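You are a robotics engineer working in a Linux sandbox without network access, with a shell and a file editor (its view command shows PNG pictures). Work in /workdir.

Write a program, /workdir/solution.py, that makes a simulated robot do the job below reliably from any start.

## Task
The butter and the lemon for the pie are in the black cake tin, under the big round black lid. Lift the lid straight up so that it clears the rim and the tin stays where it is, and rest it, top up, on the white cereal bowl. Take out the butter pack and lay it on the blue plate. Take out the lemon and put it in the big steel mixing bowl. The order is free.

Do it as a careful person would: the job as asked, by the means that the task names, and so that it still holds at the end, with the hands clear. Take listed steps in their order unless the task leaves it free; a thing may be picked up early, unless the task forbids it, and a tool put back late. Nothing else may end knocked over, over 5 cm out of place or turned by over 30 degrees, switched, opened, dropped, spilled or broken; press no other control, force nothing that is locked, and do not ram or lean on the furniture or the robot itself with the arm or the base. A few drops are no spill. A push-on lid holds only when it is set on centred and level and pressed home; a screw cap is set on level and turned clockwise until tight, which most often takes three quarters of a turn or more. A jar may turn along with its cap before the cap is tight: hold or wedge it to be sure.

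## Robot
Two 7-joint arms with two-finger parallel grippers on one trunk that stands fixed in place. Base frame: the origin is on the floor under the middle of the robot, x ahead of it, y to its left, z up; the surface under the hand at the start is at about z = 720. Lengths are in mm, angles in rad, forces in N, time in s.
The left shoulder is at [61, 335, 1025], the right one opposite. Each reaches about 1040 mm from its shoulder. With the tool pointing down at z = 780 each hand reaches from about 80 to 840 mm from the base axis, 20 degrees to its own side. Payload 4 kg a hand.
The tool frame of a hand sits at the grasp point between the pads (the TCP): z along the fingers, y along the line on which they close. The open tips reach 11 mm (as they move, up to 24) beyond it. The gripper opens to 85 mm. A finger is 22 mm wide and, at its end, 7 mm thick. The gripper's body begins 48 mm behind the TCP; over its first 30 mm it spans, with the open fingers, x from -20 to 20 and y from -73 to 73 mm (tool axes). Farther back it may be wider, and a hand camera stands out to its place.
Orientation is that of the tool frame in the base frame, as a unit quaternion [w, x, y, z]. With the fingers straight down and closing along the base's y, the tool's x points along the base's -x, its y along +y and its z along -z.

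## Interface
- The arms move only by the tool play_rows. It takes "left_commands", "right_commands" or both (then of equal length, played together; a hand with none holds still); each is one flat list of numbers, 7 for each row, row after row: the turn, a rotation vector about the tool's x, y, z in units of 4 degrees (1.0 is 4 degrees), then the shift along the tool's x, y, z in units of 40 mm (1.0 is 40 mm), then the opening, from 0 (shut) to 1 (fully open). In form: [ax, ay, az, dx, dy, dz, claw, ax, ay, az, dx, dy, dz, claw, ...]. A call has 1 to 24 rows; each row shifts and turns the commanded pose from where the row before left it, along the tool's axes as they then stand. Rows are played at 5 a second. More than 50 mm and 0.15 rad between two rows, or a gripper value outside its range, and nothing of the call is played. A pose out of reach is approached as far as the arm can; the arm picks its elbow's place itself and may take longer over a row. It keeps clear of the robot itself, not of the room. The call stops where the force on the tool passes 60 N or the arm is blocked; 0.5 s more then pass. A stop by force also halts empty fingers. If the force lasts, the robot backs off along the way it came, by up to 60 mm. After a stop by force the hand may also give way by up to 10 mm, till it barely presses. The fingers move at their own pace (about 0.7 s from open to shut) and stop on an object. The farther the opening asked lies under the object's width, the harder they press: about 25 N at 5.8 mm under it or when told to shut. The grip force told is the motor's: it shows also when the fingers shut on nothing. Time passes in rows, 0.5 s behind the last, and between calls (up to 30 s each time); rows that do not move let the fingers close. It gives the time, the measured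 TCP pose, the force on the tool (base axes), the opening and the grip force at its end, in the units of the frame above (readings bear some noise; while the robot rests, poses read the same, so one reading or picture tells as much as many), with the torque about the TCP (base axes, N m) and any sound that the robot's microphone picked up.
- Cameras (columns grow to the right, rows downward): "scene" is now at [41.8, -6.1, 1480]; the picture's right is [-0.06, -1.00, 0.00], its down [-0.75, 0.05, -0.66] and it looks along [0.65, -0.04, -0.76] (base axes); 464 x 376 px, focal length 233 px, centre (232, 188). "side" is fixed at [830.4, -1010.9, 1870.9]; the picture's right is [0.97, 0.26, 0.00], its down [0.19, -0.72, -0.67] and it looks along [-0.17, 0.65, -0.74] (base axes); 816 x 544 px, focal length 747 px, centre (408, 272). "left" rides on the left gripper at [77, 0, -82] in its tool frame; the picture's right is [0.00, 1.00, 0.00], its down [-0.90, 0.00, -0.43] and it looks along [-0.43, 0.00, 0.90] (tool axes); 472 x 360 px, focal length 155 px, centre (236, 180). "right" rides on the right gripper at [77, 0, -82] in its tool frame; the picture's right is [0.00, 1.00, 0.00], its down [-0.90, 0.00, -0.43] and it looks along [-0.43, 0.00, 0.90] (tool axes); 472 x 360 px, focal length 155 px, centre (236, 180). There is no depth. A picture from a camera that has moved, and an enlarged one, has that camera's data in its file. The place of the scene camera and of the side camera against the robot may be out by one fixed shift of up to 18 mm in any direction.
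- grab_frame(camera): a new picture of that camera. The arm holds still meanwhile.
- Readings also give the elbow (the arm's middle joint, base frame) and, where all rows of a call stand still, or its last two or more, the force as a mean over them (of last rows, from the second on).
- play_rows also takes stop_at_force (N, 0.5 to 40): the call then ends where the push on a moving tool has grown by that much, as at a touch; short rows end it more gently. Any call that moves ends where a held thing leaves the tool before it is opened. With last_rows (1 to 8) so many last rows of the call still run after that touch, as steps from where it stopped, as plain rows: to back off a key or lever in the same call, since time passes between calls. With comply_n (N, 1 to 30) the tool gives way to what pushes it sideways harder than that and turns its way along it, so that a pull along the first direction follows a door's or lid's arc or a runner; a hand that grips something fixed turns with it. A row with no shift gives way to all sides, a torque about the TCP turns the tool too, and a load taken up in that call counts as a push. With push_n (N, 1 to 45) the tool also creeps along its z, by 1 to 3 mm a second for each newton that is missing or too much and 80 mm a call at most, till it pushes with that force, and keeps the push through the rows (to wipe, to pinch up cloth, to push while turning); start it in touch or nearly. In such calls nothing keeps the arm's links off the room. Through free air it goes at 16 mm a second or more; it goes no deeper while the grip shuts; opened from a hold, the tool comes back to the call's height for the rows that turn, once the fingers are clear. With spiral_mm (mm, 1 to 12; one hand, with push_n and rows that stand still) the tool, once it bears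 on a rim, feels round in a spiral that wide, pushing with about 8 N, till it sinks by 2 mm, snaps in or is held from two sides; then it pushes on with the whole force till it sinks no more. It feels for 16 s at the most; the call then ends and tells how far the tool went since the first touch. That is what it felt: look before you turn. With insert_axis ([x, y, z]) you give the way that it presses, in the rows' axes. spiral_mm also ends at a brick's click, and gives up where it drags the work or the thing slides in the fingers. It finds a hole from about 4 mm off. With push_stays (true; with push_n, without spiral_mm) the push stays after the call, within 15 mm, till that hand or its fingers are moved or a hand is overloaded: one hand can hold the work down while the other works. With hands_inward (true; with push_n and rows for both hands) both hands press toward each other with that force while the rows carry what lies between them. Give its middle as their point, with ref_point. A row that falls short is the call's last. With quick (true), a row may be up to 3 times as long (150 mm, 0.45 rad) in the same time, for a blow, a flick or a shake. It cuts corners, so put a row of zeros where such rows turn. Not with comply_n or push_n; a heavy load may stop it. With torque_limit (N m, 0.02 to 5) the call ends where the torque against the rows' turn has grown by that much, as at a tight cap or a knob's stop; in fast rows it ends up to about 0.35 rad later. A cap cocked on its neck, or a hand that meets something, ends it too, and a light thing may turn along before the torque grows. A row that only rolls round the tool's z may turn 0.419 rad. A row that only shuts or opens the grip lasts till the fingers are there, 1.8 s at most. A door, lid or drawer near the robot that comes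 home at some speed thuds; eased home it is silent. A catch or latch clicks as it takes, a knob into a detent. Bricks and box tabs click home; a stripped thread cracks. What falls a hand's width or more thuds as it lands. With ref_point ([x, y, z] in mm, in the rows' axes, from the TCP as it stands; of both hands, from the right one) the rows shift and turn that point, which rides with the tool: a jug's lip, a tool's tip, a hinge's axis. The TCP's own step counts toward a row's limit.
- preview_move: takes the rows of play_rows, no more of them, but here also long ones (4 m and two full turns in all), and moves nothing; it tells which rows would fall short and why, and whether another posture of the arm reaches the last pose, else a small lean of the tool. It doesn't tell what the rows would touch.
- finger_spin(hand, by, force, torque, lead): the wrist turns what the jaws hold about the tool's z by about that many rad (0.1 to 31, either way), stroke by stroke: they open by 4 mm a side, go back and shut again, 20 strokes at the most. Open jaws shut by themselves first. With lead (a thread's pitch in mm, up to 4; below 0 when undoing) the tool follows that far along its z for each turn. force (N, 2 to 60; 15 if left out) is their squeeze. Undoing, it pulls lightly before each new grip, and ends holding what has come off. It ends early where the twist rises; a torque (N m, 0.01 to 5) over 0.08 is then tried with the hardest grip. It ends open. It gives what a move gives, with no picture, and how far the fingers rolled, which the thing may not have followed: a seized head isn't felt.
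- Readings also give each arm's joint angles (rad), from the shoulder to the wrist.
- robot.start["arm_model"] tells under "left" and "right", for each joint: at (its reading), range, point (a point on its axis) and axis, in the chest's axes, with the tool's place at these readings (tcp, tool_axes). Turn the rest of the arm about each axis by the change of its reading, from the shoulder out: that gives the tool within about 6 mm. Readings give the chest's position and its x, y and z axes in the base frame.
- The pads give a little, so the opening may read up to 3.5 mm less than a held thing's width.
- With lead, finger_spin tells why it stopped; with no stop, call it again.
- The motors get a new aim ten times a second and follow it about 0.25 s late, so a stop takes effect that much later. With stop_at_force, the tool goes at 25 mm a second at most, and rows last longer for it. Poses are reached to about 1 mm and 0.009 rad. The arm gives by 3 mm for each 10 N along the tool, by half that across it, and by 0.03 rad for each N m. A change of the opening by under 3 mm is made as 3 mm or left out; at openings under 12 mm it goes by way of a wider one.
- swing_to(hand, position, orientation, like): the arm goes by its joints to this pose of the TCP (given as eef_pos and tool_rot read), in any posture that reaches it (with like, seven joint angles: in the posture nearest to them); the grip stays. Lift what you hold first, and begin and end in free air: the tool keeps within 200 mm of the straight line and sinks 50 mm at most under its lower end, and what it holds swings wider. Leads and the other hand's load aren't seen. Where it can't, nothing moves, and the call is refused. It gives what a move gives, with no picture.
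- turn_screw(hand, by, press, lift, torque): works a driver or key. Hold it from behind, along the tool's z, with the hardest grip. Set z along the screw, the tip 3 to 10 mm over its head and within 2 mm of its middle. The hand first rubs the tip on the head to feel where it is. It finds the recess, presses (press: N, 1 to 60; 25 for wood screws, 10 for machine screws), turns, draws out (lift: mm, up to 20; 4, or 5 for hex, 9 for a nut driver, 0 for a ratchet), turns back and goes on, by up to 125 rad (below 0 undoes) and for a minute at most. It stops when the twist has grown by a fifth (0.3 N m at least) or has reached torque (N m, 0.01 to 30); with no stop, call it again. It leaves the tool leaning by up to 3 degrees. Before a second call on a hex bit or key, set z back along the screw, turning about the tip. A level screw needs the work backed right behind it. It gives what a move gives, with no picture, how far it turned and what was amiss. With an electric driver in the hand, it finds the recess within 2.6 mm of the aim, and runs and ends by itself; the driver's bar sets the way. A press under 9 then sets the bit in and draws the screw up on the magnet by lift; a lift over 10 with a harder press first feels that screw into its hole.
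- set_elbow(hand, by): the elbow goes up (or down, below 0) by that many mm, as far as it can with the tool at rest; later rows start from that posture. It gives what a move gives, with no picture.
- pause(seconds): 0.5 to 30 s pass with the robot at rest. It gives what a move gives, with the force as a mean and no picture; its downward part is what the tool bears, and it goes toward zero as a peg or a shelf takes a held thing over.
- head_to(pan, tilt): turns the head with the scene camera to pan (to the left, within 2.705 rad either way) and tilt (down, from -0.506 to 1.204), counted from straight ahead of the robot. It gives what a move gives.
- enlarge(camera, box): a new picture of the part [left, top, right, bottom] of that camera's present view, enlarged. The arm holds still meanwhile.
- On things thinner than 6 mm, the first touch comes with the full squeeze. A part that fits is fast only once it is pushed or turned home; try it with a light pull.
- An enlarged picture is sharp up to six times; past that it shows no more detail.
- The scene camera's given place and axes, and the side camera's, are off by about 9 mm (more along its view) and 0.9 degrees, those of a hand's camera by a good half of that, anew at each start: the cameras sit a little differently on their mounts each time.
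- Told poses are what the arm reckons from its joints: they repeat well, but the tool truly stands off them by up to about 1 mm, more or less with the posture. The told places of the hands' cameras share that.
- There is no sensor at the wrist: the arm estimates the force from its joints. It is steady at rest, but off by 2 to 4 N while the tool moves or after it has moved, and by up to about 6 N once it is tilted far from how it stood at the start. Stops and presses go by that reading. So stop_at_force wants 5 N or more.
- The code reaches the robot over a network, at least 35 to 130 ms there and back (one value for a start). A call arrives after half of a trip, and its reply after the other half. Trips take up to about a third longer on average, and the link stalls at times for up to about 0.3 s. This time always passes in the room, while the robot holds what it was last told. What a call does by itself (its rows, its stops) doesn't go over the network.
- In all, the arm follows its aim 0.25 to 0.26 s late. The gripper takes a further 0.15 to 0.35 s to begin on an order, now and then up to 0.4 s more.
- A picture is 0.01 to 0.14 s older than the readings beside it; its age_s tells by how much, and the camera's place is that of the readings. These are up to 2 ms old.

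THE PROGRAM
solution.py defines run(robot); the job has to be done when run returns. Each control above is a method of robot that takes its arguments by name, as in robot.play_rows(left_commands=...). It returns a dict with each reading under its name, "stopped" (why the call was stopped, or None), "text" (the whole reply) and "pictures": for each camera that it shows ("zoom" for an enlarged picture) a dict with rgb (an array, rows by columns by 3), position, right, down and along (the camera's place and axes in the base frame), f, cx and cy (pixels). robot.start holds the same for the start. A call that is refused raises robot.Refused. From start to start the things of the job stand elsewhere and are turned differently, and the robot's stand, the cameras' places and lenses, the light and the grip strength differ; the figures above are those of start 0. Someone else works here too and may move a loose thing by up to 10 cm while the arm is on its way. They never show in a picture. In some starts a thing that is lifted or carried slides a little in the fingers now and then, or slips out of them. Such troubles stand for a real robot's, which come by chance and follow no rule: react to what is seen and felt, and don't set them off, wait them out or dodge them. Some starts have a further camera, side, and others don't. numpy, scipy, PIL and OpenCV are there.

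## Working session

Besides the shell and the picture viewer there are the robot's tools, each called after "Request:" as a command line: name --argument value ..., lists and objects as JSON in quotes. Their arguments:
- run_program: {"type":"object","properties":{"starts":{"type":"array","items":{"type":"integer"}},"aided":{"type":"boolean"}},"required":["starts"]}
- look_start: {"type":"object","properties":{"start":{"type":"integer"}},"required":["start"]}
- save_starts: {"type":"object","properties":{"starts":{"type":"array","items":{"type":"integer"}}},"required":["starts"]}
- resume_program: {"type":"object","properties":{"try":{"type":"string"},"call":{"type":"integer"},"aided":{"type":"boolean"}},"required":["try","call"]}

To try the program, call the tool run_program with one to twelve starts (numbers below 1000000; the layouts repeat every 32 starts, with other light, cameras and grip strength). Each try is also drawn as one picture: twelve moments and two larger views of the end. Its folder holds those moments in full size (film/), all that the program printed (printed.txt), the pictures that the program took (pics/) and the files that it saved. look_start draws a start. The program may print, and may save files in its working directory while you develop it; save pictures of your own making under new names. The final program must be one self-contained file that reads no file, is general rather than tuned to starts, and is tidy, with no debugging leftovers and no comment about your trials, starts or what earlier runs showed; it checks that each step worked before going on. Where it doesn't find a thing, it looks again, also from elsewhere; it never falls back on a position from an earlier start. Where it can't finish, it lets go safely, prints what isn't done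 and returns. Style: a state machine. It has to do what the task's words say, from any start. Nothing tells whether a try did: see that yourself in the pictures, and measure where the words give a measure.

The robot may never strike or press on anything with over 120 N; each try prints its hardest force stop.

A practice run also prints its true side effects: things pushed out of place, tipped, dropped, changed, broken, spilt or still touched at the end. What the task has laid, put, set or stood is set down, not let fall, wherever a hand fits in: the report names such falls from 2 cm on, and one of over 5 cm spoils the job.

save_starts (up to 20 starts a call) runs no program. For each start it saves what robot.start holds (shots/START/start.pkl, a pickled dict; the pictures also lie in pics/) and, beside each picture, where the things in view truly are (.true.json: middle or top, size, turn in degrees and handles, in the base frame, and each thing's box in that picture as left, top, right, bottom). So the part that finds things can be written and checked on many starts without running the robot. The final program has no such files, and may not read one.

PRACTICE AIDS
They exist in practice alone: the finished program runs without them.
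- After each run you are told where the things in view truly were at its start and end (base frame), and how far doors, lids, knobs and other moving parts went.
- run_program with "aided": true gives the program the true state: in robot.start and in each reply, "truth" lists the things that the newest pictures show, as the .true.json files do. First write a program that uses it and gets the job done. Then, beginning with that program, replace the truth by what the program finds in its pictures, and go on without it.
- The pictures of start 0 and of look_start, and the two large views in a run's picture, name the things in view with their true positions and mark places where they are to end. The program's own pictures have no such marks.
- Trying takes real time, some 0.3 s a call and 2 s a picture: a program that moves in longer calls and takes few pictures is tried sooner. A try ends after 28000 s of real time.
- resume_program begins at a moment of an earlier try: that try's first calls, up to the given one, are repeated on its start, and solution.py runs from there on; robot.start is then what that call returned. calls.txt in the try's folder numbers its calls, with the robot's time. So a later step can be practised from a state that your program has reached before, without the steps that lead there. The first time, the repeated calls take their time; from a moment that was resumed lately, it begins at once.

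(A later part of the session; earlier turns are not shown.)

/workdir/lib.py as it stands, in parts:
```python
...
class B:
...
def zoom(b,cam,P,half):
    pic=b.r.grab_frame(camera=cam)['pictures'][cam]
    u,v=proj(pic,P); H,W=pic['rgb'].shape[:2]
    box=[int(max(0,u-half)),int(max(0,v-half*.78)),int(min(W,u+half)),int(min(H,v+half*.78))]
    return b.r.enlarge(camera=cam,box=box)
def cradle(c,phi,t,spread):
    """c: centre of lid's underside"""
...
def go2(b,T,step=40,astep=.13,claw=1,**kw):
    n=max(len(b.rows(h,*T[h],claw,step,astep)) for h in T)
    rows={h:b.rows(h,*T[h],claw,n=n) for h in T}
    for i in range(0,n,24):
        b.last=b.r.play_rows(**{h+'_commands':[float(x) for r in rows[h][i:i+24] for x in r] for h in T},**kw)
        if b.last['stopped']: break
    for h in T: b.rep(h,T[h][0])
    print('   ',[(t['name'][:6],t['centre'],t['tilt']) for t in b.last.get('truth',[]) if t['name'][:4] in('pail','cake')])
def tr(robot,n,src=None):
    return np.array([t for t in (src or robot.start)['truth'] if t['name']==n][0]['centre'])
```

```bash
cd /workdir; d=$(ls -d runs/* | tail -1); echo $d; cut -c1-1300 $d/printed.txt; ls $d/pics | grep png
```

```text
runs/005_start0
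left to [500.  194.2 934.9] at [500.1, 194.8, 934.3] [0.242, 0.665, -0.664, 0.241] F [0.5, 0.6, 0.9] T [0.04, -0.03, 0.09] gap 85.2 0.1 q [-0.36, 0.564, -0.312, 1.778, -0.644, 0.998, 2.063] stop None
right to [500.  -94.2 934.9] at [500.5, -94.5, 935.1] [-0.242, 0.665, 0.663, 0.242] F [0.4, 0.6, -1.4] T [-0.12, 0.0, 0.08] gap 85.2 0.0 q [-0.443, 0.689, -0.817, 1.775, -0.309, 0.716, 1.585] stop None
    [('pail l', [500.0, 50.0, 811.0], 0), ('cake t', [500.0, 50.0, 757.0], 0)]
left to [500.  194.2 784.9] at [499.6, 193.1, 785.2] [-0.242, -0.664, 0.665, -0.241] F [-0.5, -0.5, 0.7] T [0.31, 0.02, 0.15] gap 85.2 0.0 q [-0.375, 0.876, -0.349, 1.862, -0.723, 0.674, 2.332] stop None
right to [500.  -94.2 784.9] at [498.9, -93.6, 783.9] [-0.244, 0.664, 0.664, 0.242] F [0.8, 1.0, -1.9] T [0.07, 0.12, 0.27] gap 85.2 0.1 q [-0.396, 1.014, -0.752, 1.866, -0.222, 0.38, 1.724] stop None
    [('pail l', [500.0, 50.0, 811.0], 0), ('cake t', [500.0, 50.0, 757.0], 0)]
left to [500.  173.2 784.9] at [500.1, 173.1, 785.2] [-0.242, -0.664, 0.665, -0.241] F [0.5, 0.0, -0.1] T [-0.14, 0.11, -0.03] gap 85.2 0.0 q [-0.333, 0.874, -0.356, 1.869, -0.754, 0.644, 2.321] stop None
right to [500.  -73.2 784.9] at [500.6, -72.6, 785.4] [-0.242, 0.664, 0.664, 0.242] F [1.6, 0.8, -2.0] T [0.08, 0.08, 0.15] gap 85.2 0.1 q [-0.344, 1.011, -0.749, 1.852, -0.23, 0.363, 1.693] stop None
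    [('pail l', [500.0, 50.0, 811.0], 0), ('cake t', [500.0, 50.0, 757.0], 0)]
left to [500.  171.2 784.9] at [499.9, 170.7, 784.8] [-0.242, -0.664, 0.665, -0.241] F [0.6, 0.1, -0.1] T [0.09, -0.05, -0.02] gap 85.2 0.0 q [-0.332, 0.876, -0.36, 1.871, -0.756, 0.639, 2.32] stop None
right to [500.  -71.2 784.9] at [499.7, -71.8, 785.5] [-0.242, 0.664, 0.664, 0.242] F [1.3, 0.9, -1.9] T [0.09, 0.09, 0.16] gap 85.2 0.1 q [-0.344, 1.011, -0.75, 1.855, -0.232, 0.358, 1.693] stop None
    [('pail l', [500.0, 50.0, 811.0], 0), ('cake t', [500.0, 50.0, 757.0], 0)]
left to [500.  169.2 784.9] at [500.7, 170.0, 784.9] [0.238, 0.666, -0.663, 0.245] F [0.4, 0.0, -0.4] T [-0.02, -0.06, 0.03] gap 85.2 0.0 q [-0.337, 0.876, -0.37, 1.881, -0.768, 0.62, 2.332] stop None
right to [500.  -69.2 784.9] at [500.2, -69.6, 784.3] [-0.239, 0.666, 0.665, 0.24] F [0.8, 0.7, -2.1] T [0.08, -0.06, 0.13] gap 85.2 0.2 q [-0.328, 1.005, -0.74, 1.852, -0.232, 0.356, 1.682] stop None
    [('pail l', [500.0, 50.0, 811.0], 0), ('cake t', [500.0, 50.0, 757.0], 0)]
left to [500.  167.2 784.9] at [500.1, 167.0, 785.1] [-0.241, -0.665, 0.665, -0.241] F [0.9, 0.0, -0.7] T [-0.04, 0.13, 0.06] gap 85.2 0.0 q [-0.325, 0.876, -0.363, 1.873, -0.759, 0.632, 2.316] stop None
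right to [500.  -67.2 784.9] at [500.3, -66.9, 785.3] [-0.243, 0.661, 0.667, 0.241] F [0.9, 0.5, -1.2] T [-0.06, -0.08, 0.05] gap 85.2 0.1 q [-0.33, 1.012, -0.749, 1.847, -0.229, 0.363, 1.688] stop None
    [('pail l', [500.0, 50.0, 811.0], 0), ('cake t', [500.0, 50.0, 757.0], 0)]
left to [500.  167.2 834.9] at [500.4, 168.1, 834.6] [0.244, 0.664, -0.663, 0.244] F [0.0, 0.9, -1.0] T [-0.15, -0.09, 0.07] gap 85.2 0.0 q [-0.326, 0.766, -0.353, 1.862, -0.726, 0.735, 2.224] stop None
right to [500.  -67.2 834.9] at [499.5, -67.0, 834.2] [-0.241, 0.665, 0.664, 0.244] F [2.0, -1.3, -2.1] T [0.18, 0.27, 0.23] gap 85.2 0.0 q [-0.347, 0.901, -0.777, 1.847, -0.251, 0.442, 1.63] stop None
    [('pail l', [500.0, 51.0, 849.0], 0), ('cake t', [500.0, 50.0, 757.0], 0)]
time_s: 14.5
left_eef_pos: [500.3, 168.1, 834.3]
left_tool_rot: [0.244, 0.664, -0.663, 0.244]
left_ft_force: [0.0, 1.2, -1.1]
left_mean force: [-0.05, 1.11, -0.97]
left_ft_torque: [-0.18, -0.11, 0.08]
left_finger_gap: 85.2
left_finger_force: 0.0
left_joint angles: [-0.326, 0.766, -0.354, 1.862, -0.726, 0.735, 2.225]
left_elbow: [332.9, 429.2, 1329.0]
right_eef_pos: [499.4, -66.9, 833.8]
right_tool_rot: [-0.242, 0.664, 0.664, 0.243]
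right_ft_force: [2.0, -1.6, -2.1]
right_mean force: [2.0, -1.52, -2.13]
right_ft_torque: [0.18, 0.28, 0.27]
right_finger_gap: 85.2
right_finger_force: 0.0
right_joint angles: [-0.347, 0.902, -0.777, 1.847, -0.251, 0.442, 1.632]
right_elbow: [365.0, -448.0, 1289.1]
chest position: [-0.0, -0.1, 1024.7]
chest axes: [[1.0, 0.0, 0.0], [0.0, 1.0, 0.0], [0.0, 0.0, 1.0]]
head pan, tilt: [-0.063, 0.857]
left to [ 432.  -148.8  834.9] at [431.4, -148.8, 834.4] [0.241, 0.666, -0.663, 0.24] F [0.3, 2.1, -1.1] T [-0.15, -0.08, 0.08] gap 85.2 0.1 q [0.368, 0.81, -0.431, 1.777, -0.96, 0.304, 1.843] stop None
right to [ 432.  -383.2  834.9] at [431.2, -384.2, 835.3] [-0.242, 0.664, 0.664, 0.244] F [0.8, -1.2, -3.5] T [0.27, 0.19, 0.18] gap 85.2 0.1 q [-1.073, 0.894, -0.749, 1.827, -0.079, 0.916, 2.077] stop None
    [('pail l', [431.0, -266.0, 849.0], 0), ('cake t', [500.0, 50.0, 757.0], 0)]
left to [ 432.  -148.8  785.9] at [431.5, -149.8, 786.6] [-0.244, -0.662, 0.667, -0.24] F [0.7, 0.8, 0.6] T [0.06, -0.04, -0.09] gap 85.2 0.1 q [0.295, 0.951, -0.552, 1.777, -0.97, 0.173, 1.963] stop None
right to [ 432.  -383.2  785.9] at [432.2, -381.7, 785.2] [-0.241, 0.664, 0.665, 0.24] F [1.0, 1.2, -2.5] T [0.09, 0.21, 0.29] gap 85.2 0.0 q [-1.038, 0.993, -0.703, 1.838, -0.037, 0.815, 2.094] stop None
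    [('pail l', [432.0, -267.0, 804.0], 0), ('cake t', [500.0, 50.0, 757.0], 0)]
left to [ 432.  -148.8  771.9] at [432.8, -148.0, 771.7] [0.241, 0.666, -0.664, 0.241] F [1.3, 0.2, -0.2] T [0.03, 0.25, -0.21] gap 85.2 0.0 q [0.265, 1.0, -0.597, 1.78, -0.969, 0.117, 1.993] stop None
right to [ 432.  -383.2  771.9] at [432.2, -384.1, 772.1] [-0.241, 0.664, 0.665, 0.24] F [-0.1, 1.5, -0.9] T [-0.11, -0.02, 0.14] gap 85.2 0.1 q [-1.035, 1.019, -0.691, 1.834, -0.024, 0.796, 2.103] stop None
    [('pail l', [432.0, -267.0, 804.0], 0), ('cake t', [500.0, 50.0, 757.0], 0)]
left to [ 432.  -126.8  775.9] at [432.0, -127.3, 775.3] [0.244, 0.665, -0.662, 0.245] F [0.7, 0.4, 0.3] T [0.15, -0.08, 0.08] gap 85.2 0.0 q [0.185, 1.004, -0.656, 1.831, -0.948, 0.089, 2.026] stop None
right to [ 432.  -405.2  775.9] at [432.1, -405.1, 776.3] [-0.243, 0.666, 0.661, 0.244] F [0.2, 0.5, -2.1] T [-0.03, 0.28, 0.05] gap 85.2 0.1 q [-1.072, 1.025, -0.691, 1.792, -0.017, 0.852, 2.122] stop None
    [('pail l', [432.0, -267.0, 804.0], 0), ('cake t', [500.0, 50.0, 757.0], 0)]
left to [ 432.  -116.8  927.9] at [430.7, -117.7, 929.1] [-0.241, -0.663, 0.666, -0.243] F [1.7, 0.5, -0.8] T [-0.05, 0.14, -0.13] gap 85.2 0.0 q [0.382, 0.574, -0.304, 1.778, -0.84, 0.541, 1.648] stop None
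right to [ 432.  -415.2  927.9] at [432.1, -414.8, 928.0] [-0.242, 0.664, 0.665, 0.243] F [0.0, 0.7, -0.9] T [0.03, 0.02, 0.04] gap 85.2 0.0 q [-1.152, 0.75, -0.813, 1.693, -0.122, 1.192, 2.044] stop None
    [('pail l', [432.0, -267.0, 804.0], 0), ('cake t', [500.0, 50.0, 757.0], 0)]
right to [ 400 -350 1050] at [400.4, -349.3, 1049.6] [0.0, 0.0, 1.0, -0.003] F [1.6, 0.7, -2.6] T [-0.03, 0.32, -0.02] gap 85.2 0.1 q [-1.086, 0.312, -1.325, 1.726, 0.316, 1.347, 2.841] stop None
left to [540.  50. 900.] at [539.9, 49.9, 900.8] [0.001, 0.004, 1.0, 0.003] F [-0.2, 1.0, -0.9] T [-0.11, -0.21, -0.01] gap 85.2 0.0 q [0.422, 0.716, -0.195, 1.307, 0.147, 1.133, 2.515] stop None
[{'name': 'pail lid', 'centre': [432.0, -267.0, 804.0], 'size': [242.0, 242.0, 32.0], 'yaw': -90.0, 'tilt': 0, 'foot_top_z': [788.0, 820.0]}, {'name': 'cereal bowl', 'centre': [432.0, -266.0, 754.0], 'size': [150.0, 148.0, 68.0], 'yaw': 70.0, 'tilt': 0, 'foot_top_z': [720.0, 788.0]}, {'name': 'butter pack', 'centre': [500.0, 90.0, 744.0], 'size': [100.0, 62.0, 40.0], 'yaw': 0.0, 'tilt': 0, 'foot_top_z': [724.0, 764.0]}, {'name': 'side plate', 'centre': [740.0, 142.0, 730.0], 'size': [200.0, 197.0, 20.0], 'yaw': 175.0, 'tilt': 0, 'foot_top_z': [720.0, 740.0]}, {'name': 'lemon', 'centre': [497.0, -4.0, 752.0], 'corners': [[526.0, -11.0, 754.0], [497.0, 42.0, 753.0], [469.0, -2.0, 750.0], [497.0, -43.0, 752.0]], 'top_z': 781.0}, {'name': 'steel mixing bowl', 'centre': [884.0, -215.0, 782.0], 'size': [260.0, 256.0, 125.0], 'yaw': -134.0, 'tilt': 0, 'foot_top_z': [720.0, 845.0]}, {'name': 'cake tin', 'centre': [500.0, 50.0, 757.0], 'size': [210.0, 207.0, 75.0], 'yaw': -90.0, 'tilt': 0, 'foot_top_z': [720.0, 795.0]}, {'name': 'pastry brush', 'centre': [910.0, 220.0, 726.0], 'size': [206.0, 36.0, 11.0], 'yaw': -87.0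, 'tilt': 0, 'foot_top_z': [720.0, 731.0], 'handles': [[908.0, 258.0, 725.0]]}]
000_left.png
000_right.png
000_scene.png
000_side.png
002_left.png
003_right.png
006_left.png
007_right.png
008_scene.png
013_left.png
014_right.png
015_side.png
016_zoom.png
020_left.png
021_right.png
022_scene.png
023_side.png
024_zoom.png
027_left.png
028_right.png
029_scene.png
035_left.png
036_right.png
037_scene.png
041_left.png
042_left.png
043_zoom.png
044_side.png
045_zoom.png
```

```bash
cd /workdir; cat > mont.py <<'E'
import sys
from PIL import Image, ImageDraw
def mont(files,out,cols=3,w=None):
    ims=[Image.open(f).convert('RGB') for f in files]
    if w: ims=[i.resize((w,int(i.height*w/i.width)),Image.LANCZOS) for i in ims]
    W=max(i.width for i in ims);H=max(i.height for i in ims)
    m=Image.new('RGB',(W*cols,H*((len(ims)+cols-1)//cols)))
    for k,(i,f) in enumerate(zip(ims,files)):
        m.paste(i,(W*(k%cols),H*(k//cols))); ImageDraw.Draw(m).text((W*(k%cols)+3,H*(k//cols)+3),f.replace('runs/','').replace('/pics','')[-34:],fill=(255,255,0))
    m.save(out)
if __name__=='__main__':
    mont(sys.argv[4:],sys.argv[1],int(sys.argv[2]),int(sys.argv[3]) or None)
E
p=runs/005_start0/pics; python3 mont.py v/m.png 4 472 $p/{002_left,003_right,006_left,007_right,013_left,014_right,020_left,021_right,027_left,028_right,035_left,036_right,022_scene,029_scene,037_scene,041_left}.png; python3 mont.py v/m2.png 2 816 $p/{016_zoom,024_zoom,043_zoom,045_zoom}.png
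```

```text
(no output)
```

View /workdir/v/m.png

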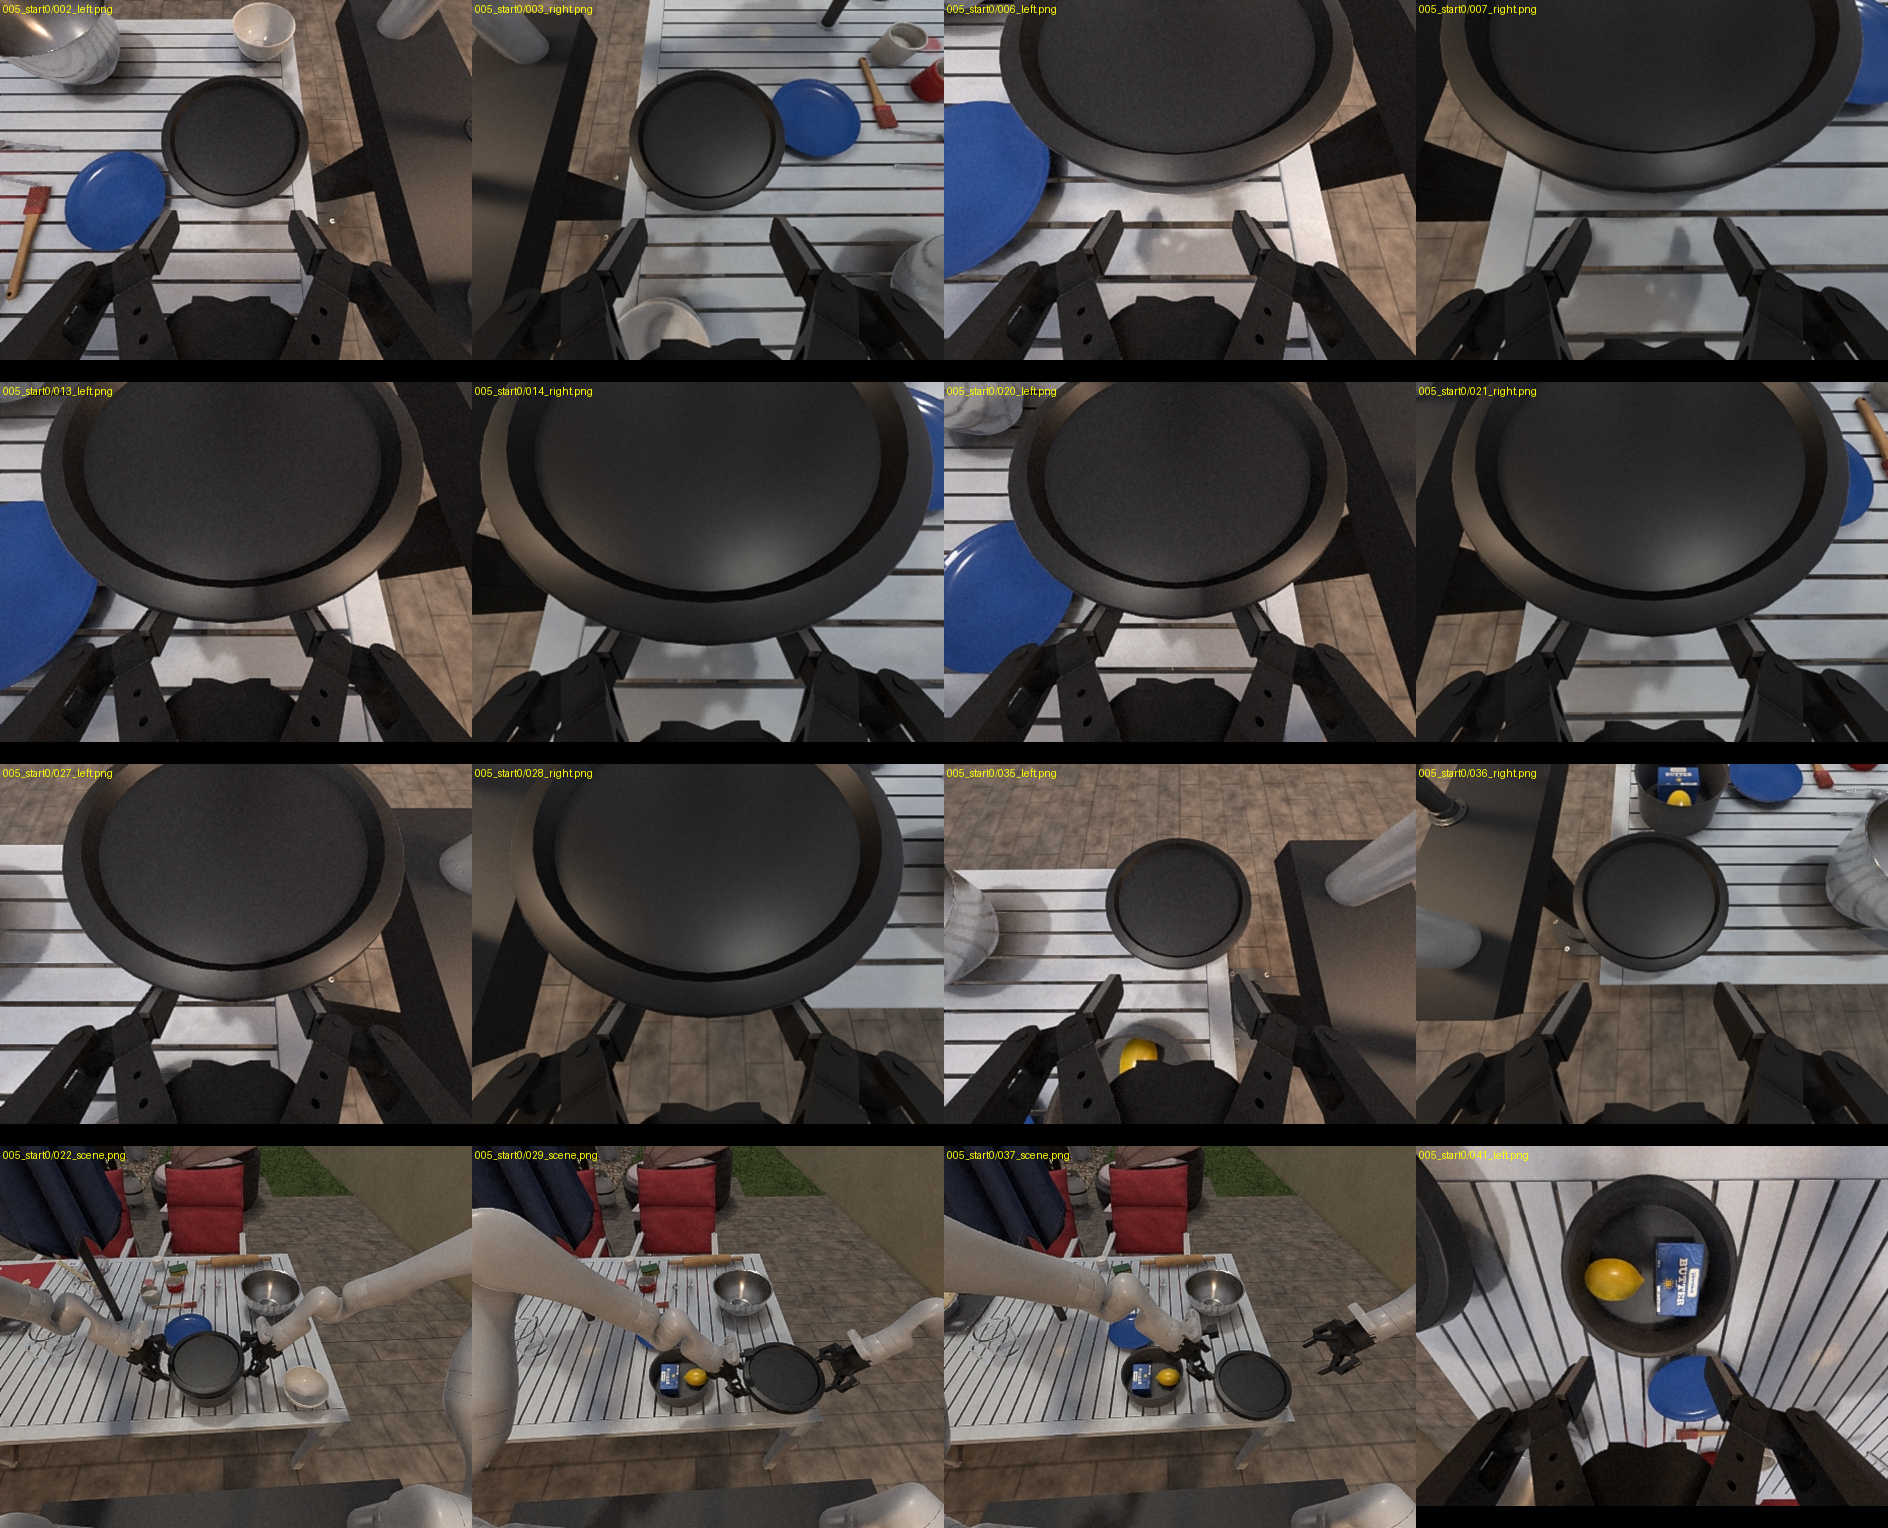

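View /workdir/v/m2.png

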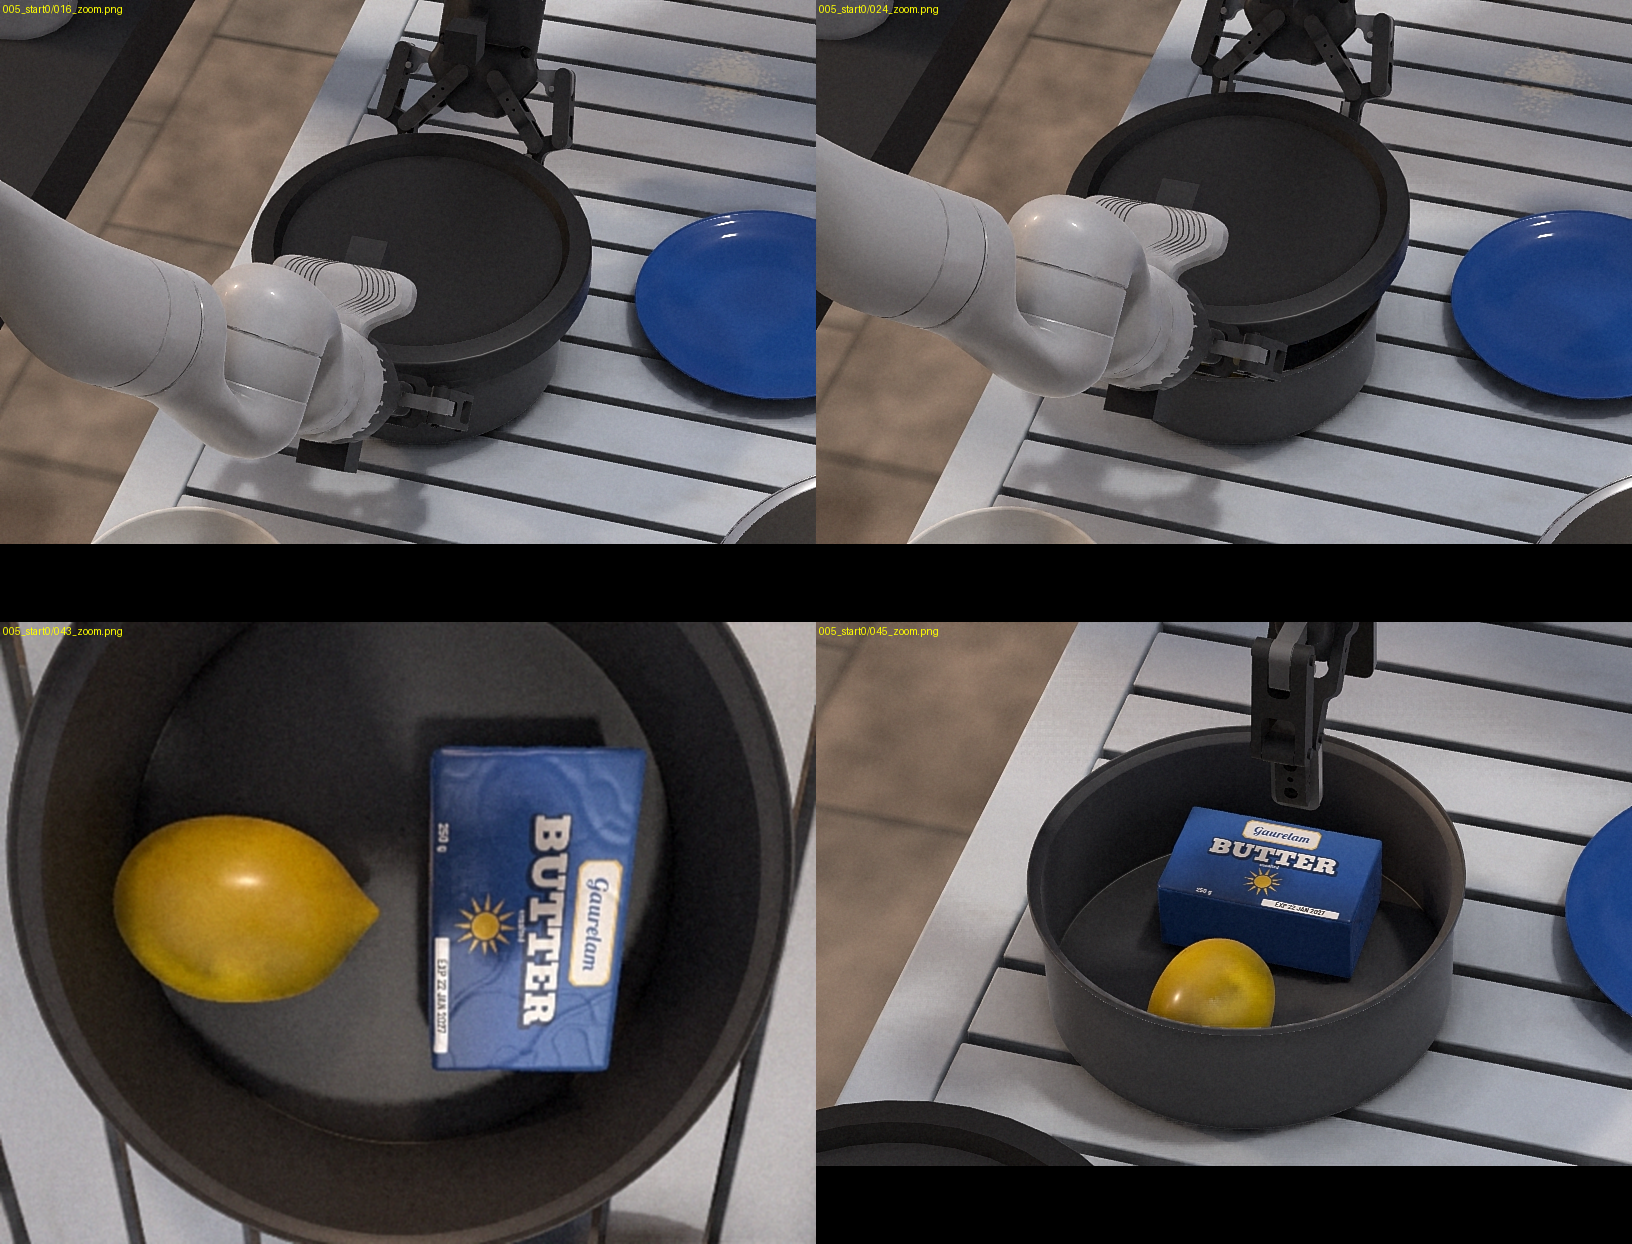

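```bash
cd /workdir; python3 mont.py v/m.png 3 620 shots/{4,10,13,2,11,12,23,19,24}/pics/000_side.png
cat > ex.py <<'E'
def run(robot):
    b=B(robot)
    L=tr(robot,'pail lid'); C=tr(robot,'cereal bowl')
    t=np.radians(40)
    c=np.array([L[0],L[1],795.]); up=np.array([0,0,1.])
    go2(b,cradle(c+150*up,0,t,25))
    go2(b,cradle(c,0,t,25),step=25)
    go2(b,cradle(c,0,t,-2),step=6)
    for z in (4,8,12,16,40):
        go2(b,cradle(c+z*up,0,t,-2),step=6)
    for s in (-4,-6,-8,-10,-12,-14,-16,-18,-20,-24,-28):
        go2(b,cradle(c+40*up,0,t,s),step=2)
    zoom(b,'side',L,120);zoom(b,'scene',L,60)
    for s in (-20,-12,-8,-4,0,2):
        go2(b,cradle(c+40*up,0,t,s),step=2)
    go2(b,cradle(c+0*up,0,t,2),step=5)
E
cat lib.py ex.py > solution.py
```

```text
(no output)
```

Request:
run_program --starts '[0]' --aided true

```text
start 0: the program ran to its end; ended at 36 s after 30 calls; force stops 0; side effects: none; picture: runs/006_start0/film.png
truly, at the start (base frame, mm): pail lid middle [500.0, 50.0, 811.0], turned -90.0 degrees; cereal bowl middle [432.0, -266.0, 754.0], turned 70.0 degrees; side plate middle [740.0, 142.0, 730.0], turned 175.0 degrees; steel mixing bowl middle [884.0, -215.0, 782.0], turned -134.0 degrees; cake tin middle [500.0, 50.0, 757.0], turned -90.0 degrees
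truly, at the end (base frame, mm): pail lid middle [500.0, 61.0, 811.0], turned -90.0 degrees; cereal bowl middle [432.0, -266.0, 754.0], turned 70.0 degrees; butter pack middle [500.0, 89.0, 744.0], turned 0.0 degrees; side plate middle [740.0, 142.0, 730.0], turned 175.0 degrees; lemon middle [498.0, -5.0, 752.0]; steel mixing bowl middle [884.0, -215.0, 782.0], turned -134.0 degrees; cake tin middle [500.0, 49.0, 757.0], turned -90.0 degrees; pastry brush middle [910.0, 220.0, 726.0], turned -87.0 degrees
stop None
    [('pail l', [500.0, 50.0, 857.0], 0), ('cake t', [500.0, 50.0, 757.0], 0)]
left to [500.  161.2 824.9] at [495.9, 150.4, 825.4] [-0.243, -0.657, 0.673, -0.237] F [2.2, 8.3, -0.6] T [-0.31, 0.1, 0.4] gap 86.0 1.3 q [-0.274, 0.778, -0.344, 1.868, -0.74, 0.705, 2.232] stop None
right to [500.  -61.2 824.9] at [497.9, -52.7, 825.9] [-0.24, 0.664, 0.668, 0.236] F [-0.9, -7.2, -2.0] T [0.29, 0.11, 0.03] gap 86.0 1.4 q [-0.29, 0.906, -0.745, 1.833, -0.267, 0.433, 1.627] stop None
    [('pail l', [498.0, 48.0, 858.0], 0), ('cake t', [500.0, 50.0, 757.0], 0)]
left to [500.  165.2 824.9] at [498.9, 161.3, 824.5] [-0.244, -0.659, 0.671, -0.237] F [0.6, 0.3, -0.5] T [0.11, 0.01, -0.1] gap 85.2 0.1 q [-0.295, 0.785, -0.339, 1.857, -0.73, 0.723, 2.238] stop None
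right to [500.  -65.2 824.9] at [500.1, -62.0, 825.8] [-0.241, 0.661, 0.67, 0.235] F [0.8, 0.3, -2.1] T [-0.09, 0.15, 0.09] gap 85.2 0.1 q [-0.311, 0.909, -0.745, 1.829, -0.258, 0.45, 1.641] stop None
    [('pail l', [503.0, 56.0, 846.0], 5), ('cake t', [500.0, 50.0, 757.0], 0)]
left to [500.  169.2 824.9] at [499.8, 169.1, 824.6] [-0.24, -0.663, 0.666, -0.243] F [0.3, 0.2, -0.7] T [-0.13, 0.0, 0.11] gap 85.2 0.0 q [-0.319, 0.78, -0.344, 1.871, -0.738, 0.712, 2.253] stop None
right to [500.  -69.2 824.9] at [499.9, -68.7, 825.2] [-0.242, 0.664, 0.664, 0.246] F [0.7, -0.2, -2.8] T [0.14, 0.23, 0.06] gap 85.2 0.0 q [-0.349, 0.92, -0.77, 1.855, -0.264, 0.421, 1.662] stop None
    [('pail l', [503.0, 58.0, 837.0], 6), ('cake t', [500.0, 50.0, 757.0], 0)]
left to [500.  171.2 824.9] at [500.1, 171.4, 824.4] [-0.243, -0.664, 0.666, -0.24] F [0.2, 1.1, -0.1] T [0.06, -0.03, -0.09] gap 85.2 0.4 q [-0.318, 0.782, -0.337, 1.862, -0.73, 0.726, 2.244] stop None
right to [500.  -71.2 824.9] at [499.5, -70.8, 824.9] [-0.238, 0.666, 0.664, 0.242] F [1.0, 0.2, -3.0] T [0.13, 0.14, 0.19] gap 85.2 0.0 q [-0.346, 0.913, -0.761, 1.855, -0.262, 0.426, 1.656] stop None
    [('pail l', [503.0, 58.0, 823.0], 11), ('cake t', [500.0, 50.0, 757.0], 0)]
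left to [500.  171.2 784.9] at [500.5, 170.5, 784.9] [0.242, 0.666, -0.663, 0.241] F [0.2, 0.6, 0.0] T [0.06, -0.09, 0.11] gap 85.2 0.1 q [-0.333, 0.878, -0.363, 1.869, -0.752, 0.635, 2.311] stop None
right to [500.  -71.2 784.9] at [500.2, -71.5, 784.8] [-0.245, 0.663, 0.665, 0.24] F [-0.1, -0.2, -0.7] T [0.08, 0.23, 0.19] gap 85.2 0.1 q [-0.342, 1.014, -0.749, 1.847, -0.23, 0.37, 1.693] stop None
    [('pail l', [500.0, 61.0, 811.0], 0), ('cake t', [500.0, 49.0, 757.0], 0)]
```

```bash
cd /workdir; d=$(ls -d runs/* | tail -1); echo $d; sed -E 's/ q \[.*\] stop/ stop/; s/\] \[[^]]*\] F/] F/' $d/printed.txt; ls $d/pics | grep png
```

```text
runs/006_start0
left to [500.  194.2 934.9] at [500.5, 194.2, 934.4] F [0.6, 0.9, 1.3] T [0.03, 0.04, 0.05] gap 85.2 0.1 stop None
right to [500.  -94.2 934.9] at [499.8, -94.8, 934.8] F [1.0, 0.6, -1.3] T [-0.12, 0.18, 0.07] gap 85.2 0.0 stop None
    [('pail l', [500.0, 50.0, 811.0], 0), ('cake t', [500.0, 50.0, 757.0], 0)]
left to [500.  194.2 784.9] at [500.0, 193.7, 784.6] F [0.6, 0.3, -0.2] T [0.12, 0.1, 0.01] gap 85.2 0.0 stop None
right to [500.  -94.2 784.9] at [500.0, -92.6, 785.3] F [0.3, 0.2, -1.1] T [0.1, 0.03, 0.14] gap 85.2 0.0 stop None
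    [('pail l', [500.0, 50.0, 811.0], 0), ('cake t', [500.0, 50.0, 757.0], 0)]
left to [500.  167.2 784.9] at [500.1, 167.4, 784.8] F [0.0, 0.4, 0.3] T [0.05, -0.04, -0.11] gap 85.2 0.1 stop None
right to [500.  -67.2 784.9] at [500.3, -67.3, 785.2] F [1.5, -0.8, -2.6] T [0.36, 0.14, 0.21] gap 85.2 0.0 stop None
    [('pail l', [500.0, 50.0, 811.0], 0), ('cake t', [500.0, 50.0, 757.0], 0)]
left to [500.  167.2 788.9] at [500.1, 167.5, 789.9] F [0.1, 0.3, 0.5] T [0.06, 0.03, 0.11] gap 85.2 0.0 stop None
right to [500.  -67.2 788.9] at [500.1, -67.3, 788.2] F [1.1, -0.8, -2.3] T [0.35, 0.1, 0.02] gap 85.2 0.0 stop None
    [('pail l', [500.0, 50.0, 811.0], 0), ('cake t', [500.0, 50.0, 757.0], 0)]
left to [500.  167.2 792.9] at [500.2, 166.7, 793.0] F [0.1, 0.8, 0.0] T [0.04, -0.1, 0.03] gap 85.2 0.1 stop None
right to [500.  -67.2 792.9] at [500.1, -67.8, 793.2] F [0.4, -0.4, -2.2] T [0.29, 0.16, 0.21] gap 85.2 0.1 stop None
    [('pail l', [500.0, 50.0, 811.0], 0), ('cake t', [500.0, 50.0, 757.0], 0)]
left to [500.  167.2 796.9] at [500.4, 167.9, 796.1] F [-0.3, 0.5, -0.1] T [-0.02, -0.14, 0.09] gap 85.2 0.1 stop None
right to [500.  -67.2 796.9] at [499.8, -67.0, 797.4] F [-0.1, -0.2, -3.1] T [0.15, -0.13, 0.01] gap 85.2 0.0 stop None
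    [('pail l', [500.0, 50.0, 812.0], 0), ('cake t', [500.0, 50.0, 757.0], 0)]
left to [500.  167.2 800.9] at [499.3, 167.0, 800.9] F [0.1, 1.2, -1.7] T [-0.19, -0.11, 0.18] gap 85.2 0.1 stop None
right to [500.  -67.2 800.9] at [499.8, -67.5, 800.7] F [0.1, -1.2, -1.4] T [0.07, -0.11, 0.04] gap 85.2 0.2 stop None
    [('pail l', [499.0, 49.0, 816.0], 0), ('cake t', [500.0, 50.0, 757.0], 0)]
left to [500.  167.2 824.9] at [500.3, 166.9, 825.5] F [1.9, 1.6, -0.5] T [0.29, 0.05, -0.13] gap 85.2 0.1 stop None
right to [500.  -67.2 824.9] at [499.3, -66.6, 825.4] F [0.0, -1.7, -2.9] T [0.19, 0.11, 0.34] gap 85.2 0.3 stop None
    [('pail l', [500.0, 50.0, 841.0], 0), ('cake t', [500.0, 50.0, 757.0], 0)]
left to [500.  165.2 824.9] at [500.1, 167.1, 824.4] F [2.2, 3.5, -0.1] T [0.22, -0.09, 0.13] gap 85.2 0.8 stop None
right to [500.  -65.2 824.9] at [500.2, -66.6, 824.0] F [0.6, -4.2, -2.2] T [0.23, 0.21, 0.5] gap 85.2 0.3 stop None
    [('pail l', [500.0, 50.0, 839.0], 0), ('cake t', [500.0, 50.0, 757.0], 0)]
left to [500.  163.2 824.9] at [500.1, 163.3, 824.7] F [1.4, 4.4, -0.1] T [0.07, 0.0, 0.15] gap 85.2 0.4 stop None
right to [500.  -63.2 824.9] at [499.9, -63.9, 825.0] F [0.2, -4.5, -2.4] T [0.21, 0.05, 0.33] gap 85.2 0.5 stop None
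    [('pail l', [500.0, 49.0, 844.0], 0), ('cake t', [500.0, 50.0, 757.0], 0)]
left to [500.  161.2 824.9] at [500.3, 161.0, 825.2] F [1.7, 4.8, -0.6] T [-0.13, 0.0, 0.21] gap 85.2 0.0 stop None
right to [500.  -61.2 824.9] at [500.2, -61.1, 825.3] F [-0.3, -4.8, -2.5] T [0.25, -0.04, 0.3] gap 85.2 0.4 stop None
    [('pail l', [500.0, 49.0, 847.0], 1), ('cake t', [500.0, 50.0, 757.0], 0)]
left to [500.  159.2 824.9] at [500.2, 158.9, 824.8] F [1.7, 4.4, -0.6] T [-0.21, -0.03, 0.15] gap 85.2 0.2 stop None
right to [500.  -59.2 824.9] at [499.5, -58.5, 824.1] F [-0.8, -4.3, -2.3] T [0.26, -0.05, 0.42] gap 85.2 0.4 stop None
    [('pail l', [500.0, 48.0, 849.0], 1), ('cake t', [500.0, 50.0, 757.0], 0)]
left to [500.  157.2 824.9] at [498.9, 155.9, 824.5] F [0.8, 3.1, -0.9] T [-0.14, 0.03, 0.25] gap 85.2 0.1 stop None
right to [500.  -57.2 824.9] at [500.7, -56.2, 825.1] F [0.4, -3.3, -2.4] T [0.42, 0.06, 0.12] gap 85.2 0.4 stop None
    [('pail l', [498.0, 46.0, 852.0], 2), ('cake t', [500.0, 50.0, 757.0], 0)]
left to [500.  155.2 824.9] at [499.7, 155.7, 825.4] F [0.2, 4.2, -0.8] T [-0.1, -0.05, -0.03] gap 85.2 0.4 stop None
right to [500.  -55.2 824.9] at [500.6, -56.3, 825.0] F [0.5, -4.5, -1.6] T [0.27, 0.01, 0.05] gap 85.2 0.1 stop None
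    [('pail l', [499.0, 46.0, 852.0], 2), ('cake t', [500.0, 50.0, 757.0], 0)]
left to [500.  153.2 824.9] at [501.1, 154.9, 824.5] F [1.0, 6.0, -1.3] T [-0.13, 0.06, 0.08] gap 85.2 0.2 stop None
right to [500.  -53.2 824.9] at [499.9, -53.7, 824.8] F [-0.4, -4.5, -1.5] T [0.24, 0.03, 0.13] gap 85.2 0.1 stop None
    [('pail l', [500.0, 47.0, 853.0], 2), ('cake t', [500.0, 50.0, 757.0], 0)]
left to [500.  151.2 824.9] at [500.1, 152.1, 824.8] F [1.8, 7.0, -0.7] T [-0.2, 0.2, 0.2] gap 85.2 0.1 stop None
right to [500.  -51.2 824.9] at [499.3, -52.3, 824.8] F [-1.1, -5.5, -1.8] T [0.26, 0.06, 0.24] gap 85.2 0.0 stop None
    [('pail l', [500.0, 48.0, 856.0], 0), ('cake t', [500.0, 50.0, 757.0], 0)]
left to [500.  149.2 824.9] at [501.5, 150.5, 825.3] F [2.1, 10.5, -0.9] T [-0.33, 0.08, 0.27] gap 85.6 0.4 stop None
right to [500.  -49.2 824.9] at [500.9, -50.3, 824.2] F [-2.3, -9.7, -3.2] T [0.39, -0.07, 0.34] gap 85.6 0.1 stop None
    [('pail l', [502.0, 50.0, 856.0], 0), ('cake t', [500.0, 50.0, 757.0], 0)]
left to [500.  145.2 824.9] at [501.9, 150.9, 824.3] F [2.4, 17.7, -1.0] T [-0.44, -0.05, 0.26] gap 86.4 1.0 stop None
right to [500.  -45.2 824.9] at [501.4, -49.6, 825.1] F [-2.1, -16.2, -3.0] T [0.57, -0.07, 0.37] gap 85.6 0.6 stop None
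    [('pail l', [503.0, 51.0, 857.0], 0), ('cake t', [500.0, 50.0, 757.0], 0)]
left to [500.  141.2 824.9] at [502.8, 150.6, 824.6] F [2.7, 32.4, -0.6] T [-0.93, 0.08, 0.06] gap 86.4 2.1 stop None
right to [500.  -41.2 824.9] at [502.5, -49.5, 824.4] F [-2.9, -30.8, -2.6] T [1.02, -0.14, 0.4] gap 85.6 1.0 stop None
    [('pail l', [504.0, 50.0, 856.0], 0), ('cake t', [500.0, 50.0, 757.0], 0)]
left to [500.  149.2 824.9] at [500.3, 150.3, 824.7] F [2.8, 33.7, -0.5] T [-1.08, 0.13, 0.49] gap 86.8 1.3 stop None
right to [500.  -49.2 824.9] at [500.4, -49.7, 824.8] F [-2.3, -32.8, -2.8] T [1.1, -0.27, 0.2] gap 86.0 1.1 stop None
    [('pail l', [502.0, 50.0, 857.0], 0), ('cake t', [500.0, 50.0, 757.0], 0)]
left to [500.  157.2 824.9] at [498.4, 149.7, 825.0] F [2.7, 23.1, 0.1] T [-0.68, 0.11, 0.8] gap 86.8 0.8 stop None
right to [500.  -57.2 824.9] at [498.3, -50.7, 824.7] F [-2.4, -21.1, -1.8] T [0.89, -0.01, -0.12] gap 86.0 1.7 stop None
    [('pail l', [500.0, 50.0, 857.0], 0), ('cake t', [500.0, 50.0, 757.0], 0)]
left to [500.  161.2 824.9] at [495.9, 150.4, 825.4] F [2.2, 8.3, -0.6] T [-0.31, 0.1, 0.4] gap 86.0 1.3 stop None
right to [500.  -61.2 824.9] at [497.9, -52.7, 825.9] F [-0.9, -7.2, -2.0] T [0.29, 0.11, 0.03] gap 86.0 1.4 stop None
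    [('pail l', [498.0, 48.0, 858.0], 0), ('cake t', [500.0, 50.0, 757.0], 0)]
left to [500.  165.2 824.9] at [498.9, 161.3, 824.5] F [0.6, 0.3, -0.5] T [0.11, 0.01, -0.1] gap 85.2 0.1 stop None
right to [500.  -65.2 824.9] at [500.1, -62.0, 825.8] F [0.8, 0.3, -2.1] T [-0.09, 0.15, 0.09] gap 85.2 0.1 stop None
    [('pail l', [503.0, 56.0, 846.0], 5), ('cake t', [500.0, 50.0, 757.0], 0)]
left to [500.  169.2 824.9] at [499.8, 169.1, 824.6] F [0.3, 0.2, -0.7] T [-0.13, 0.0, 0.11] gap 85.2 0.0 stop None
right to [500.  -69.2 824.9] at [499.9, -68.7, 825.2] F [0.7, -0.2, -2.8] T [0.14, 0.23, 0.06] gap 85.2 0.0 stop None
    [('pail l', [503.0, 58.0, 837.0], 6), ('cake t', [500.0, 50.0, 757.0], 0)]
left to [500.  171.2 824.9] at [500.1, 171.4, 824.4] F [0.2, 1.1, -0.1] T [0.06, -0.03, -0.09] gap 85.2 0.4 stop None
right to [500.  -71.2 824.9] at [499.5, -70.8, 824.9] F [1.0, 0.2, -3.0] T [0.13, 0.14, 0.19] gap 85.2 0.0 stop None
    [('pail l', [503.0, 58.0, 823.0], 11), ('cake t', [500.0, 50.0, 757.0], 0)]
left to [500.  171.2 784.9] at [500.5, 170.5, 784.9] F [0.2, 0.6, 0.0] T [0.06, -0.09, 0.11] gap 85.2 0.1 stop None
right to [500.  -71.2 784.9] at [500.2, -71.5, 784.8] F [-0.1, -0.2, -0.7] T [0.08, 0.23, 0.19] gap 85.2 0.1 stop None
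    [('pail l', [500.0, 61.0, 811.0], 0), ('cake t', [500.0, 49.0, 757.0], 0)]
000_left.png
000_right.png
000_scene.png
000_side.png
024_side.png
025_zoom.png
026_scene.png
027_zoom.png
```

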